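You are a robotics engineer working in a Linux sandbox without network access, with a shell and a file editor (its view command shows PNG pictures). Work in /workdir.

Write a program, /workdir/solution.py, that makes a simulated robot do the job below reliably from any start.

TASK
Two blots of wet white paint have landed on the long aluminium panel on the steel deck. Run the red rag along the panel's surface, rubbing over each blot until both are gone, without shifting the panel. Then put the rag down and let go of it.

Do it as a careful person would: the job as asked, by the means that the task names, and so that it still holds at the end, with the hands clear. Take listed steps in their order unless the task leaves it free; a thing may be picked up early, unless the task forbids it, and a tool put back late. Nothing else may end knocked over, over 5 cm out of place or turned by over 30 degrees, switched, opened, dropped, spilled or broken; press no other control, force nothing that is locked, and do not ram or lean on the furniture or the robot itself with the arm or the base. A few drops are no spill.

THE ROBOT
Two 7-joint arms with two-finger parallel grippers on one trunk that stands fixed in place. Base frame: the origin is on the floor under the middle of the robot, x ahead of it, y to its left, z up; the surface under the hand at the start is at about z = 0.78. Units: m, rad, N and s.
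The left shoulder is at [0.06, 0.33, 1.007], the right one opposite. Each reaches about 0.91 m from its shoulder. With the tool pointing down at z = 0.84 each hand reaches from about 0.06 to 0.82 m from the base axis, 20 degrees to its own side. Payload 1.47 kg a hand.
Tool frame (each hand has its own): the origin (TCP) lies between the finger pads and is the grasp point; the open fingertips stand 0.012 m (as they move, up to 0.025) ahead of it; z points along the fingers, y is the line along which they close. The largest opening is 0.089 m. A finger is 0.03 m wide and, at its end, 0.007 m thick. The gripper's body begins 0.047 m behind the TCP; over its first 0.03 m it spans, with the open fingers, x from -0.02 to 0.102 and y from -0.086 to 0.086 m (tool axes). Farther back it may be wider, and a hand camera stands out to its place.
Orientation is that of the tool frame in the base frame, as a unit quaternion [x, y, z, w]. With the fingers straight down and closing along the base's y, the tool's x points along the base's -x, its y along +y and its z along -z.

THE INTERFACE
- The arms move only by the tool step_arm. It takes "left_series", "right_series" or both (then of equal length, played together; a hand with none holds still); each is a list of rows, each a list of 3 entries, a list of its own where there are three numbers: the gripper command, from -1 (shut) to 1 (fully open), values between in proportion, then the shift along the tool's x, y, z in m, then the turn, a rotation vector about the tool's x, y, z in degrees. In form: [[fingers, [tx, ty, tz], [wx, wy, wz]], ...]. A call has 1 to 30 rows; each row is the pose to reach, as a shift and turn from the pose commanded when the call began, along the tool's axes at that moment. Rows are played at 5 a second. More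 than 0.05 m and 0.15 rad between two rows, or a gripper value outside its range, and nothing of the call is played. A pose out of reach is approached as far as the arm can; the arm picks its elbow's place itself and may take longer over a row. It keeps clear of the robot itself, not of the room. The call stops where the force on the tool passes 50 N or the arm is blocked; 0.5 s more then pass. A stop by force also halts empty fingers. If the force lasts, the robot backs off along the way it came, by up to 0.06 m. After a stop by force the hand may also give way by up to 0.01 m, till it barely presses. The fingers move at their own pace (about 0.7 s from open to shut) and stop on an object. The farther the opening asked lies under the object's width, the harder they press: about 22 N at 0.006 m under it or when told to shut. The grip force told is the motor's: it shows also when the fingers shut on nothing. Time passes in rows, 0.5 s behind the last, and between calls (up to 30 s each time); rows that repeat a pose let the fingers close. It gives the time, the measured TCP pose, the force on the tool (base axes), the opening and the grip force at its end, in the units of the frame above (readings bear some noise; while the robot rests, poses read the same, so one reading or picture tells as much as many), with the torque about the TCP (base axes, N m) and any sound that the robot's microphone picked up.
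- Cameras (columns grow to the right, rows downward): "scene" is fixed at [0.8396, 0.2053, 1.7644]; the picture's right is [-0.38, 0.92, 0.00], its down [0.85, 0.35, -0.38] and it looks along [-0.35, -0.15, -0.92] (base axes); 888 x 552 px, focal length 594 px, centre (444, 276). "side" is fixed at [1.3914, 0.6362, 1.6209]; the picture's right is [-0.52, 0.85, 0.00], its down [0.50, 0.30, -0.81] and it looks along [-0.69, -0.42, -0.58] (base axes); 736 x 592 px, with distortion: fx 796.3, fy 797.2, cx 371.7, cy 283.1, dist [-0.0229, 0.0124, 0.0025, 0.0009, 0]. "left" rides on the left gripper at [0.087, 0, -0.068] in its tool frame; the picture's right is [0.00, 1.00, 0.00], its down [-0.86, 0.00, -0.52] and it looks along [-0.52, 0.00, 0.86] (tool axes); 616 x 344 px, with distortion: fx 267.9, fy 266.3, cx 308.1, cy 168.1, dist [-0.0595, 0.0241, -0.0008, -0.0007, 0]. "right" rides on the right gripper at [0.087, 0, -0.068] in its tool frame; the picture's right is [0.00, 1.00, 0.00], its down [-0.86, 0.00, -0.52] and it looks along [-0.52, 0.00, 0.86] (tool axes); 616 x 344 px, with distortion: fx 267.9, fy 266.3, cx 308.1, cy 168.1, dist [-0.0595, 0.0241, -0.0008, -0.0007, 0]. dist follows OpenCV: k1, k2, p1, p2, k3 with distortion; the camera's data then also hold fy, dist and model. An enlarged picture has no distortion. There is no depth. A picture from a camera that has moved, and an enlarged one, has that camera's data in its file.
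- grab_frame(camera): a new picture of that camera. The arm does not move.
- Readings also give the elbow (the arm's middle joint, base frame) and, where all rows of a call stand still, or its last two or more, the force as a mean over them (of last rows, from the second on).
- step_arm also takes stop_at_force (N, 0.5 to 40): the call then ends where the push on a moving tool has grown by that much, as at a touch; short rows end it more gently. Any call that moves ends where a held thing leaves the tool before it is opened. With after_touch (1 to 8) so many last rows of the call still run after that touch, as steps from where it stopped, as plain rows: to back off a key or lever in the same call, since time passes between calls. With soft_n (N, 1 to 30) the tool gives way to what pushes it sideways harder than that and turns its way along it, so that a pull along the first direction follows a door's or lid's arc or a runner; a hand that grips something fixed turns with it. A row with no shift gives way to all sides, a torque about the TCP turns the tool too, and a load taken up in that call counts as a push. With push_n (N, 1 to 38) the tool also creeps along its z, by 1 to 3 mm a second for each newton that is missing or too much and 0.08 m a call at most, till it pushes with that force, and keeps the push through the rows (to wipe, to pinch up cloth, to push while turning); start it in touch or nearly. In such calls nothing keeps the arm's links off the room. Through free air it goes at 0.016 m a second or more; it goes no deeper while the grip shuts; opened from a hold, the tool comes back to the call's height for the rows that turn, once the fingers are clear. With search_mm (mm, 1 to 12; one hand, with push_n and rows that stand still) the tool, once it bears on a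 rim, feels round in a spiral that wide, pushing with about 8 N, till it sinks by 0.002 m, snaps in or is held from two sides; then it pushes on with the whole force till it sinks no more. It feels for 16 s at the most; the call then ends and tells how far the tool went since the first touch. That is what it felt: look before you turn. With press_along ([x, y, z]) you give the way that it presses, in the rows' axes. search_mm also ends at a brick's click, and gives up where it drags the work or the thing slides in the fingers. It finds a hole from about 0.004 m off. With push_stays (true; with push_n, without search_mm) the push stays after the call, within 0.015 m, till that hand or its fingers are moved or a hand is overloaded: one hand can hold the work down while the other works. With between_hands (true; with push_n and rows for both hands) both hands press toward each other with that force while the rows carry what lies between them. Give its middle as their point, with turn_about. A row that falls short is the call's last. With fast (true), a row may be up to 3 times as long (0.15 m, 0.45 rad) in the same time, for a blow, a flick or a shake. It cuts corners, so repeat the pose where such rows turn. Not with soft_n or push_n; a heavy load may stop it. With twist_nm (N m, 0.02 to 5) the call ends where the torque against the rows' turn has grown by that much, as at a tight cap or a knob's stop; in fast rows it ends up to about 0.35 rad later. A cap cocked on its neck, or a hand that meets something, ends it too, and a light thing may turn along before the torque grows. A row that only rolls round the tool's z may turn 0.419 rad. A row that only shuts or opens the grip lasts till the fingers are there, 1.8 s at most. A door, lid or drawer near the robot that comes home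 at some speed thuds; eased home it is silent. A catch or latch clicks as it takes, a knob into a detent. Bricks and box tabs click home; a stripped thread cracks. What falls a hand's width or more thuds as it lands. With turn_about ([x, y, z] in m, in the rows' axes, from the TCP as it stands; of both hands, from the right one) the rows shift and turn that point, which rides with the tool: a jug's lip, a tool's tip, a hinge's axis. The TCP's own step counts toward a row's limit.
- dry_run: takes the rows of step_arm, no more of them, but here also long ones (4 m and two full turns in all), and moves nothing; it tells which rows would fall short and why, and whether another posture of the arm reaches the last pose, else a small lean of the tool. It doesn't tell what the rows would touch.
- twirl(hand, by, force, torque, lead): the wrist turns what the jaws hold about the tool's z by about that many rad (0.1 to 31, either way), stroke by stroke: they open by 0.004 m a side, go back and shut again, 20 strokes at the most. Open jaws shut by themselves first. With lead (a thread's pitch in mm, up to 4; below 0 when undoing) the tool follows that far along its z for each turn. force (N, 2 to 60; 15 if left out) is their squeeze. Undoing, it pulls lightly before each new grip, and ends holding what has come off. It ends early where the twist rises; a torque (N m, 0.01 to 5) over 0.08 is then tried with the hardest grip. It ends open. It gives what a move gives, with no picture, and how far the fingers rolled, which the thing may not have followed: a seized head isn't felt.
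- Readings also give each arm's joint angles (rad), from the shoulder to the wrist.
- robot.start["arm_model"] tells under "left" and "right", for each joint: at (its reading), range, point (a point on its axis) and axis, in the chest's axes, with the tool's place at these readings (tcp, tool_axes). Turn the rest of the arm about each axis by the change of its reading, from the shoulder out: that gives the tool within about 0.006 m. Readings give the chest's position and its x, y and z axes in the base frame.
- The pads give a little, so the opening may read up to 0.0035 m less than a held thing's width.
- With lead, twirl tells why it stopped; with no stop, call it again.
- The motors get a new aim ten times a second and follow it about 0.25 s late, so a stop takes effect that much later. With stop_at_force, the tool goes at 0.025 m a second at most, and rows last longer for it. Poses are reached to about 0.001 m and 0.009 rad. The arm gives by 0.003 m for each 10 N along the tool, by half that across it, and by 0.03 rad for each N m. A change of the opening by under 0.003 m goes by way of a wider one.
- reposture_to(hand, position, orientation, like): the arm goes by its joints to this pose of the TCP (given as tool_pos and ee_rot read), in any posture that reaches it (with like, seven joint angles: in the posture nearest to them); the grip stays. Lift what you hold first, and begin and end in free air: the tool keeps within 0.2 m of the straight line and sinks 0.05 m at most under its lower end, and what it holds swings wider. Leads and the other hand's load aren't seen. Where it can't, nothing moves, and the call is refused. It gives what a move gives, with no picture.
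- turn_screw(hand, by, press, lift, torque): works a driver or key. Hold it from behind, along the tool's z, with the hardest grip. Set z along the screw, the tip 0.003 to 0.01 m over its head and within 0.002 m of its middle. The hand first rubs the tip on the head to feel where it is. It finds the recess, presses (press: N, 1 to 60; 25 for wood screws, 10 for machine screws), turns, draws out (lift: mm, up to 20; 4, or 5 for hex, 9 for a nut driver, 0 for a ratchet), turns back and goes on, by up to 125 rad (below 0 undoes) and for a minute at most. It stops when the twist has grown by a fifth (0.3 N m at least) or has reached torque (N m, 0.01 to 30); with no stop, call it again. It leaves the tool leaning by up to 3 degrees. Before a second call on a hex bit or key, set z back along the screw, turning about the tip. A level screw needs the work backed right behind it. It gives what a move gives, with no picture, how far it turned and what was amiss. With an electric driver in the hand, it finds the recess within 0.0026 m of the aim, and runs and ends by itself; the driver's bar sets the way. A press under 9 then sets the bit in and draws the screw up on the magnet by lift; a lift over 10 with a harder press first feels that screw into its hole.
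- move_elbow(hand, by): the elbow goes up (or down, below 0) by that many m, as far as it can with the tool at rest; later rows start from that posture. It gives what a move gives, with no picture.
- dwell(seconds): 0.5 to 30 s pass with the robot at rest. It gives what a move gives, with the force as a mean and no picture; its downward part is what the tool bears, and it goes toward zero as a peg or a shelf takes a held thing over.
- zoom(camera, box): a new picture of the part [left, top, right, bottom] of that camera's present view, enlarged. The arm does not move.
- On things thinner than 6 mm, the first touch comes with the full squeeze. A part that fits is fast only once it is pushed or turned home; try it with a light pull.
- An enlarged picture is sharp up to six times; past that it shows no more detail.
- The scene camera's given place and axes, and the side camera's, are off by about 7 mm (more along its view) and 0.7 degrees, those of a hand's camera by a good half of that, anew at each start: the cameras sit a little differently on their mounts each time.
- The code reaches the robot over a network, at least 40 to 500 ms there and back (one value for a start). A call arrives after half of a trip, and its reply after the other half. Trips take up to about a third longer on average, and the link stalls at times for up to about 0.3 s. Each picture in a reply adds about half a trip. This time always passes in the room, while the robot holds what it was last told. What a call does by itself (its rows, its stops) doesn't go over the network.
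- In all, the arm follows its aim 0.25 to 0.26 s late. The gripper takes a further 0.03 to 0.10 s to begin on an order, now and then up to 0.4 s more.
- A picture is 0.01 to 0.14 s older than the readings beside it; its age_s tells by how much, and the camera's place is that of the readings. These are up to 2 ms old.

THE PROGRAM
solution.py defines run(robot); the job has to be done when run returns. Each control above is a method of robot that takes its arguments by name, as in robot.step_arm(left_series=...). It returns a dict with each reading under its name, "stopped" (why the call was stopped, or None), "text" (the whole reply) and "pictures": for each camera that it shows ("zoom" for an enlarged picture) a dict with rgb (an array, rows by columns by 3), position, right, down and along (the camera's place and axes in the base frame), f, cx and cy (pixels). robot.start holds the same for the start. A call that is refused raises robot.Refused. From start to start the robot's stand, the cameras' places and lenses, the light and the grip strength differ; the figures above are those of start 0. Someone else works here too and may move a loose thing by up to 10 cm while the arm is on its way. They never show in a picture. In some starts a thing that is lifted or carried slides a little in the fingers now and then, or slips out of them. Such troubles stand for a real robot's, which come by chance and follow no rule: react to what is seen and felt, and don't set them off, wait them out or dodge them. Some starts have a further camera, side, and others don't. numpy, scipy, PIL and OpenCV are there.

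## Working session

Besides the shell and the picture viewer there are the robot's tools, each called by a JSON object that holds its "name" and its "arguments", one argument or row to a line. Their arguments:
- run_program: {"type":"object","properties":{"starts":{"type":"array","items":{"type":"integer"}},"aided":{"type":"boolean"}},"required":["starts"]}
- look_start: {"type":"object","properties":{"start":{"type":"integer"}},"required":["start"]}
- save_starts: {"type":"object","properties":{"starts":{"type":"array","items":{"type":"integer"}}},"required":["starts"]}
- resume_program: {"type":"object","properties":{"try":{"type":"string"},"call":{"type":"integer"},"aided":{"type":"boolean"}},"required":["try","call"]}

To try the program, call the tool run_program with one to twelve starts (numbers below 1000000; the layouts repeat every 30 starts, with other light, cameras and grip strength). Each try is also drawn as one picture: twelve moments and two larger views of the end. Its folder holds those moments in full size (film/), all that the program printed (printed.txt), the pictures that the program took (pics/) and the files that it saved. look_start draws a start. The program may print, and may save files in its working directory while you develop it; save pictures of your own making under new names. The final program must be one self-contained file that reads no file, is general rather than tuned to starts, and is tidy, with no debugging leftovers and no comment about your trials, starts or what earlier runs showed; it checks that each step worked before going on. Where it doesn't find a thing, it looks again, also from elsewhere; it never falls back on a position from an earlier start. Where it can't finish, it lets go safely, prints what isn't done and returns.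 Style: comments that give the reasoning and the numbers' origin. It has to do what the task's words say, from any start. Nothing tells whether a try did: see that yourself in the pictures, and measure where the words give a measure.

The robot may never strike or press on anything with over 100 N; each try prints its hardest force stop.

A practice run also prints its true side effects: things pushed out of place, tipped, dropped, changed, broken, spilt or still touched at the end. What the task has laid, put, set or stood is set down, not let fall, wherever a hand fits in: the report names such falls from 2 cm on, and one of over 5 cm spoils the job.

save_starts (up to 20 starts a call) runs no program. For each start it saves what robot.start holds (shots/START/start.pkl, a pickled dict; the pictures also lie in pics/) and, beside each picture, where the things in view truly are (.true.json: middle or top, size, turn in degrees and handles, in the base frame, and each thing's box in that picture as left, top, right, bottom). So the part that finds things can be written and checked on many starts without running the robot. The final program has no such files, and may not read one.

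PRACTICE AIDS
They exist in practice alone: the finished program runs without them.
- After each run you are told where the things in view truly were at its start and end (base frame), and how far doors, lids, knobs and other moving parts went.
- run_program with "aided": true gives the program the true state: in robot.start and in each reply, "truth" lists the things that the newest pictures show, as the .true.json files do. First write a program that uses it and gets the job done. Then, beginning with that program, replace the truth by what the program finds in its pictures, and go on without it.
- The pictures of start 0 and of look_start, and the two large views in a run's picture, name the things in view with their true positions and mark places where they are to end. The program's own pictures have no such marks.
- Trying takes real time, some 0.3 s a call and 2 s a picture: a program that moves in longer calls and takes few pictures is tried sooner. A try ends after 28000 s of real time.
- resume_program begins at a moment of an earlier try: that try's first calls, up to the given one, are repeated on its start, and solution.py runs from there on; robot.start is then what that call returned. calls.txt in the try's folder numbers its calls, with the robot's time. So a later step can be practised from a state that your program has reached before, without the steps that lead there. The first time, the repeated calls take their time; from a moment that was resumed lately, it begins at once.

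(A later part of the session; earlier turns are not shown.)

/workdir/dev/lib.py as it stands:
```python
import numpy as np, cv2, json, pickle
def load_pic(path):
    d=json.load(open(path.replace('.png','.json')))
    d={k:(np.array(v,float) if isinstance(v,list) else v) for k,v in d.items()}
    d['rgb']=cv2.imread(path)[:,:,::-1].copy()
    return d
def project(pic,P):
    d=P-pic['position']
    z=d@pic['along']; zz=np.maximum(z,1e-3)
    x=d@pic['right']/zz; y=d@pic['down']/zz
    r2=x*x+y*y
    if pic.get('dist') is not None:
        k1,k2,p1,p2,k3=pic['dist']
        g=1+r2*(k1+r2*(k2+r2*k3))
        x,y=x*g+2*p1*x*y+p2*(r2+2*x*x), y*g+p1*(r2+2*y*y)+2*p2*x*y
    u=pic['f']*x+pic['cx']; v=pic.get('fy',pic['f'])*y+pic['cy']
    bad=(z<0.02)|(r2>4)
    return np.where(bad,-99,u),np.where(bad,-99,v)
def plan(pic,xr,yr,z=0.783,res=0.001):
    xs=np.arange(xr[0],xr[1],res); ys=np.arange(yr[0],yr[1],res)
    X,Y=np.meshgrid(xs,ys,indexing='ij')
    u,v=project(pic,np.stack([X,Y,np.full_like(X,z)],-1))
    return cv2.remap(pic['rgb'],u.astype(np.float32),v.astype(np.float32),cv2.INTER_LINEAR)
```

{"name": "run_program", "arguments": {
  "starts": [20112,21133,22150,23171,24196,25217]
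}}

```text
start 20112: the program ran to its end; ended at 262 s after 123 calls; force stops 0; side effects: none; picture: runs/017_start20112/film.png
truly, at the start (base frame, m): rag middle [0.652, 0.228, 0.783]; aluminium sheet middle [0.57, -0.25, 0.781], turned 0.0 degrees; steel test plate middle [0.45, 0.4, 0.783], turned -87.0 degrees; steel test plate middle [0.45, 0.545, 0.783], turned -94.0 degrees; near left strap middle [0.877, -0.066, 0.805], turned to 0.0 degrees (shut 0.0, open 50.0); near left strap nut middle [0.892, -0.043, 0.812], turned -90.0 degrees; near right strap middle [0.887, -0.429, 0.805], turned to -0.0 degrees (shut 0.0, open 50.0)
truly, at the end (base frame, m): rag middle [0.526, 0.173, 0.79]; steel test plate middle [0.45, 0.4, 0.783], turned -87.0 degrees; steel test plate middle [0.45, 0.545, 0.783], turned -94.0 degrees; aluminium sheet middle [0.57, -0.25, 0.781], turned 0.0 degrees; small offcut middle [0.451, 0.7, 0.787], turned -40.0 degrees; scrap tin middle [0.45, 0.72, 0.802], turned -88.0 degrees
truly, parts that move: near left strap turns from 0 (shut) to 50 (open) degrees: 0 at the start, 0 to 0 on the way, 0 at the end; near right strap turns from 0 (shut) to 50 (open) degrees: -0 at the start, -0 to -0 on the way, -0 at the end
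Done: no paint is left to be seen, and the rag lies beside the panel.

start 21133: the program ran to its end; ended at 248 s after 123 calls; force stops 0; side effects: none; picture: runs/017_start21133/film.png
truly, at the start (base frame, m): rag middle [0.652, 0.128, 0.783]; steel test plate middle [0.45, 0.3, 0.783], turned -87.0 degrees; aluminium sheet middle [0.57, -0.35, 0.781], turned 0.0 degrees; steel test plate middle [0.45, 0.445, 0.783], turned -94.0 degrees
truly, at the end (base frame, m): rag middle [0.576, 0.074, 0.795]; steel test plate middle [0.45, 0.445, 0.783], turned -94.0 degrees; steel test plate middle [0.45, 0.3, 0.783], turned -87.0 degrees; small offcut middle [0.451, 0.6, 0.787], turned -40.0 degrees; scrap tin middle [0.45, 0.62, 0.802], turned -88.0 degrees; aluminium sheet middle [0.57, -0.35, 0.781], turned 0.0 degrees; small offcut middle [0.411, 0.641, 0.787], turned -90.0 degrees; small offcut middle [0.493, 0.639, 0.787], turned 10.0 degrees; quench pot middle [0.61, 0.63, 0.835], turned -90.0 degrees
truly, parts that move: near left strap turns from 0 (shut) to 50 (open) degrees: 0 at the start, 0 to 0 on the way, 0 at the end; degreaser spray bottle trigger turns from 0 (shut) to 20 (open) degrees: -0 at the start, -0 to -0 on the way, -0 at the end; near right strap turns from 0 (shut) to 50 (open) degrees: -0 at the start, -0 to -0 on the way, -0 at the end
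Done: no paint is left to be seen, and the rag lies beside the panel.

start 22150: the program ran to its end; ended at 370 s after 164 calls; force stops 0; side effects: none; picture: runs/017_start22150/film.png
truly, at the start (base frame, m): rag middle [0.652, 0.178, 0.783]; aluminium sheet middle [0.57, -0.3, 0.781], turned 0.0 degrees; steel test plate middle [0.45, 0.35, 0.783], turned -87.0 degrees; near left strap middle [0.877, -0.116, 0.805], turned to 0.0 degrees (shut 0.0, open 50.0); near left strap nut middle [0.892, -0.093, 0.812], turned -90.0 degrees; steel test plate middle [0.45, 0.495, 0.783], turned -94.0 degrees; near right strap middle [0.887, -0.479, 0.805], turned to -0.0 degrees (shut 0.0, open 50.0)
truly, at the end (base frame, m): rag middle [0.583, 0.135, 0.793]; steel test plate middle [0.45, 0.495, 0.783], turned -94.0 degrees; steel test plate middle [0.45, 0.35, 0.783], turned -87.0 degrees; aluminium sheet middle [0.57, -0.3, 0.781], turned 0.0 degrees; small offcut middle [0.451, 0.65, 0.787], turned -40.0 degrees; scrap tin middle [0.45, 0.67, 0.802], turned -88.0 degrees; small offcut middle [0.411, 0.691, 0.787], turned -90.0 degrees; small offcut middle [0.493, 0.689, 0.787], turned 10.0 degrees; quench pot middle [0.61, 0.68, 0.835], turned -90.0 degrees
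truly, parts that move: near left strap turns from 0 (shut) to 50 (open) degrees: 0 at the start, 0 to 0 on the way, 0 at the end; near right strap turns from 0 (shut) to 50 (open) degrees: -0 at the start, -0 to -0 on the way, -0 at the end; degreaser spray bottle trigger turns from 0 (shut) to 20 (open) degrees: -0 at the start, -0 to -0 on the way, -0 at the end
Done: no paint is left to be seen, and the rag lies beside the panel.

start 23171: the program ran to its end; ended at 166 s after 76 calls; force stops 0; side effects: none; picture: runs/017_start23171/film.png
truly, at the start (base frame, m): rag middle [0.702, 0.178, 0.783]; aluminium sheet middle [0.62, -0.3, 0.781], turned 0.0 degrees; steel test plate middle [0.5, 0.35, 0.783], turned -87.0 degrees; near left strap middle [0.927, -0.116, 0.805], turned to 0.0 degrees (shut 0.0, open 50.0); near left strap nut middle [0.942, -0.093, 0.812], turned -90.0 degrees
truly, at the end (base frame, m): rag middle [0.568, 0.143, 0.789]; steel test plate middle [0.5, 0.495, 0.783], turned -94.0 degrees; steel test plate middle [0.5, 0.35, 0.783], turned -87.0 degrees; aluminium sheet middle [0.62, -0.3, 0.781], turned 0.0 degrees; small offcut middle [0.501, 0.65, 0.787], turned -40.0 degrees; scrap tin middle [0.5, 0.67, 0.802], turned -88.0 degrees; small offcut middle [0.461, 0.691, 0.787], turned -90.0 degrees; small offcut middle [0.543, 0.689, 0.787], turned 10.0 degrees
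truly, parts that move: near left strap turns from 0 (shut) to 50 (open) degrees: 0 at the start, 0 to 0 on the way, 0 at the end; degreaser spray bottle trigger turns from 0 (shut) to 20 (open) degrees: -0 at the start, -0 to -0 on the way, -0 at the end; near right strap turns from 0 (shut) to 50 (open) degrees: -0 at the start, -0 to -0 on the way, -0 at the end
Done: no paint is left to be seen, and the rag lies beside the panel.

start 24196: the program ran to its end; ended at 287 s after 124 calls; force stops 0; side effects: none; picture: runs/017_start24196/film.png
truly, at the start (base frame, m): rag middle [0.652, 0.228, 0.783]; steel test plate middle [0.45, 0.4, 0.783], turned -87.0 degrees; aluminium sheet middle [0.57, -0.25, 0.781], turned 0.0 degrees; steel test plate middle [0.45, 0.545, 0.783], turned -94.0 degrees
truly, at the end (base frame, m): rag middle [0.505, 0.198, 0.791]; steel test plate middle [0.45, 0.4, 0.783], turned -87.0 degrees; steel test plate middle [0.45, 0.545, 0.783], turned -94.0 degrees; aluminium sheet middle [0.57, -0.25, 0.781], turned 0.0 degrees; small offcut middle [0.451, 0.7, 0.787], turned -40.0 degrees; scrap tin middle [0.45, 0.72, 0.802], turned -88.0 degrees
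truly, parts that move: near left strap turns from 0 (shut) to 50 (open) degrees: 0 at the start, 0 to 0 on the way, 0 at the end; degreaser spray bottle trigger turns from 0 (shut) to 20 (open) degrees: -0 at the start, -0 to -0 on the way, -0 at the end
Done: no paint is left to be seen, and the rag lies beside the panel.

start 25217: the program ran to its end; ended at 243 s after 120 calls; force stops 0; side effects: none; picture: runs/017_start25217/film.png
truly, at the start (base frame, m): rag middle [0.652, 0.128, 0.783]; aluminium sheet middle [0.57, -0.35, 0.781], turned 0.0 degrees; steel test plate middle [0.45, 0.3, 0.783], turned -87.0 degrees; steel test plate middle [0.45, 0.445, 0.783], turned -94.0 degrees
truly, at the end (base frame, m): rag middle [0.598, 0.066, 0.79]; steel test plate middle [0.45, 0.445, 0.783], turned -94.0 degrees; steel test plate middle [0.45, 0.3, 0.783], turned -87.0 degrees; small offcut middle [0.451, 0.6, 0.787], turned -40.0 degrees; scrap tin middle [0.45, 0.62, 0.802], turned -88.0 degrees; aluminium sheet middle [0.57, -0.35, 0.781], turned 0.0 degrees; small offcut middle [0.411, 0.641, 0.787], turned -90.0 degrees; small offcut middle [0.493, 0.639, 0.787], turned 10.0 degrees; quench pot middle [0.61, 0.63, 0.835], turned -90.0 degrees
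truly, parts that move: degreaser spray bottle trigger turns from 0 (shut) to 20 (open) degrees: -0 at the start, -0 to -0 on the way, -0 at the end; near left strap turns from 0 (shut) to 50 (open) degrees: 0 at the start, 0 to 0 on the way, 0 at the end
Done: no paint is left to be seen, and the rag lies beside the panel.
```

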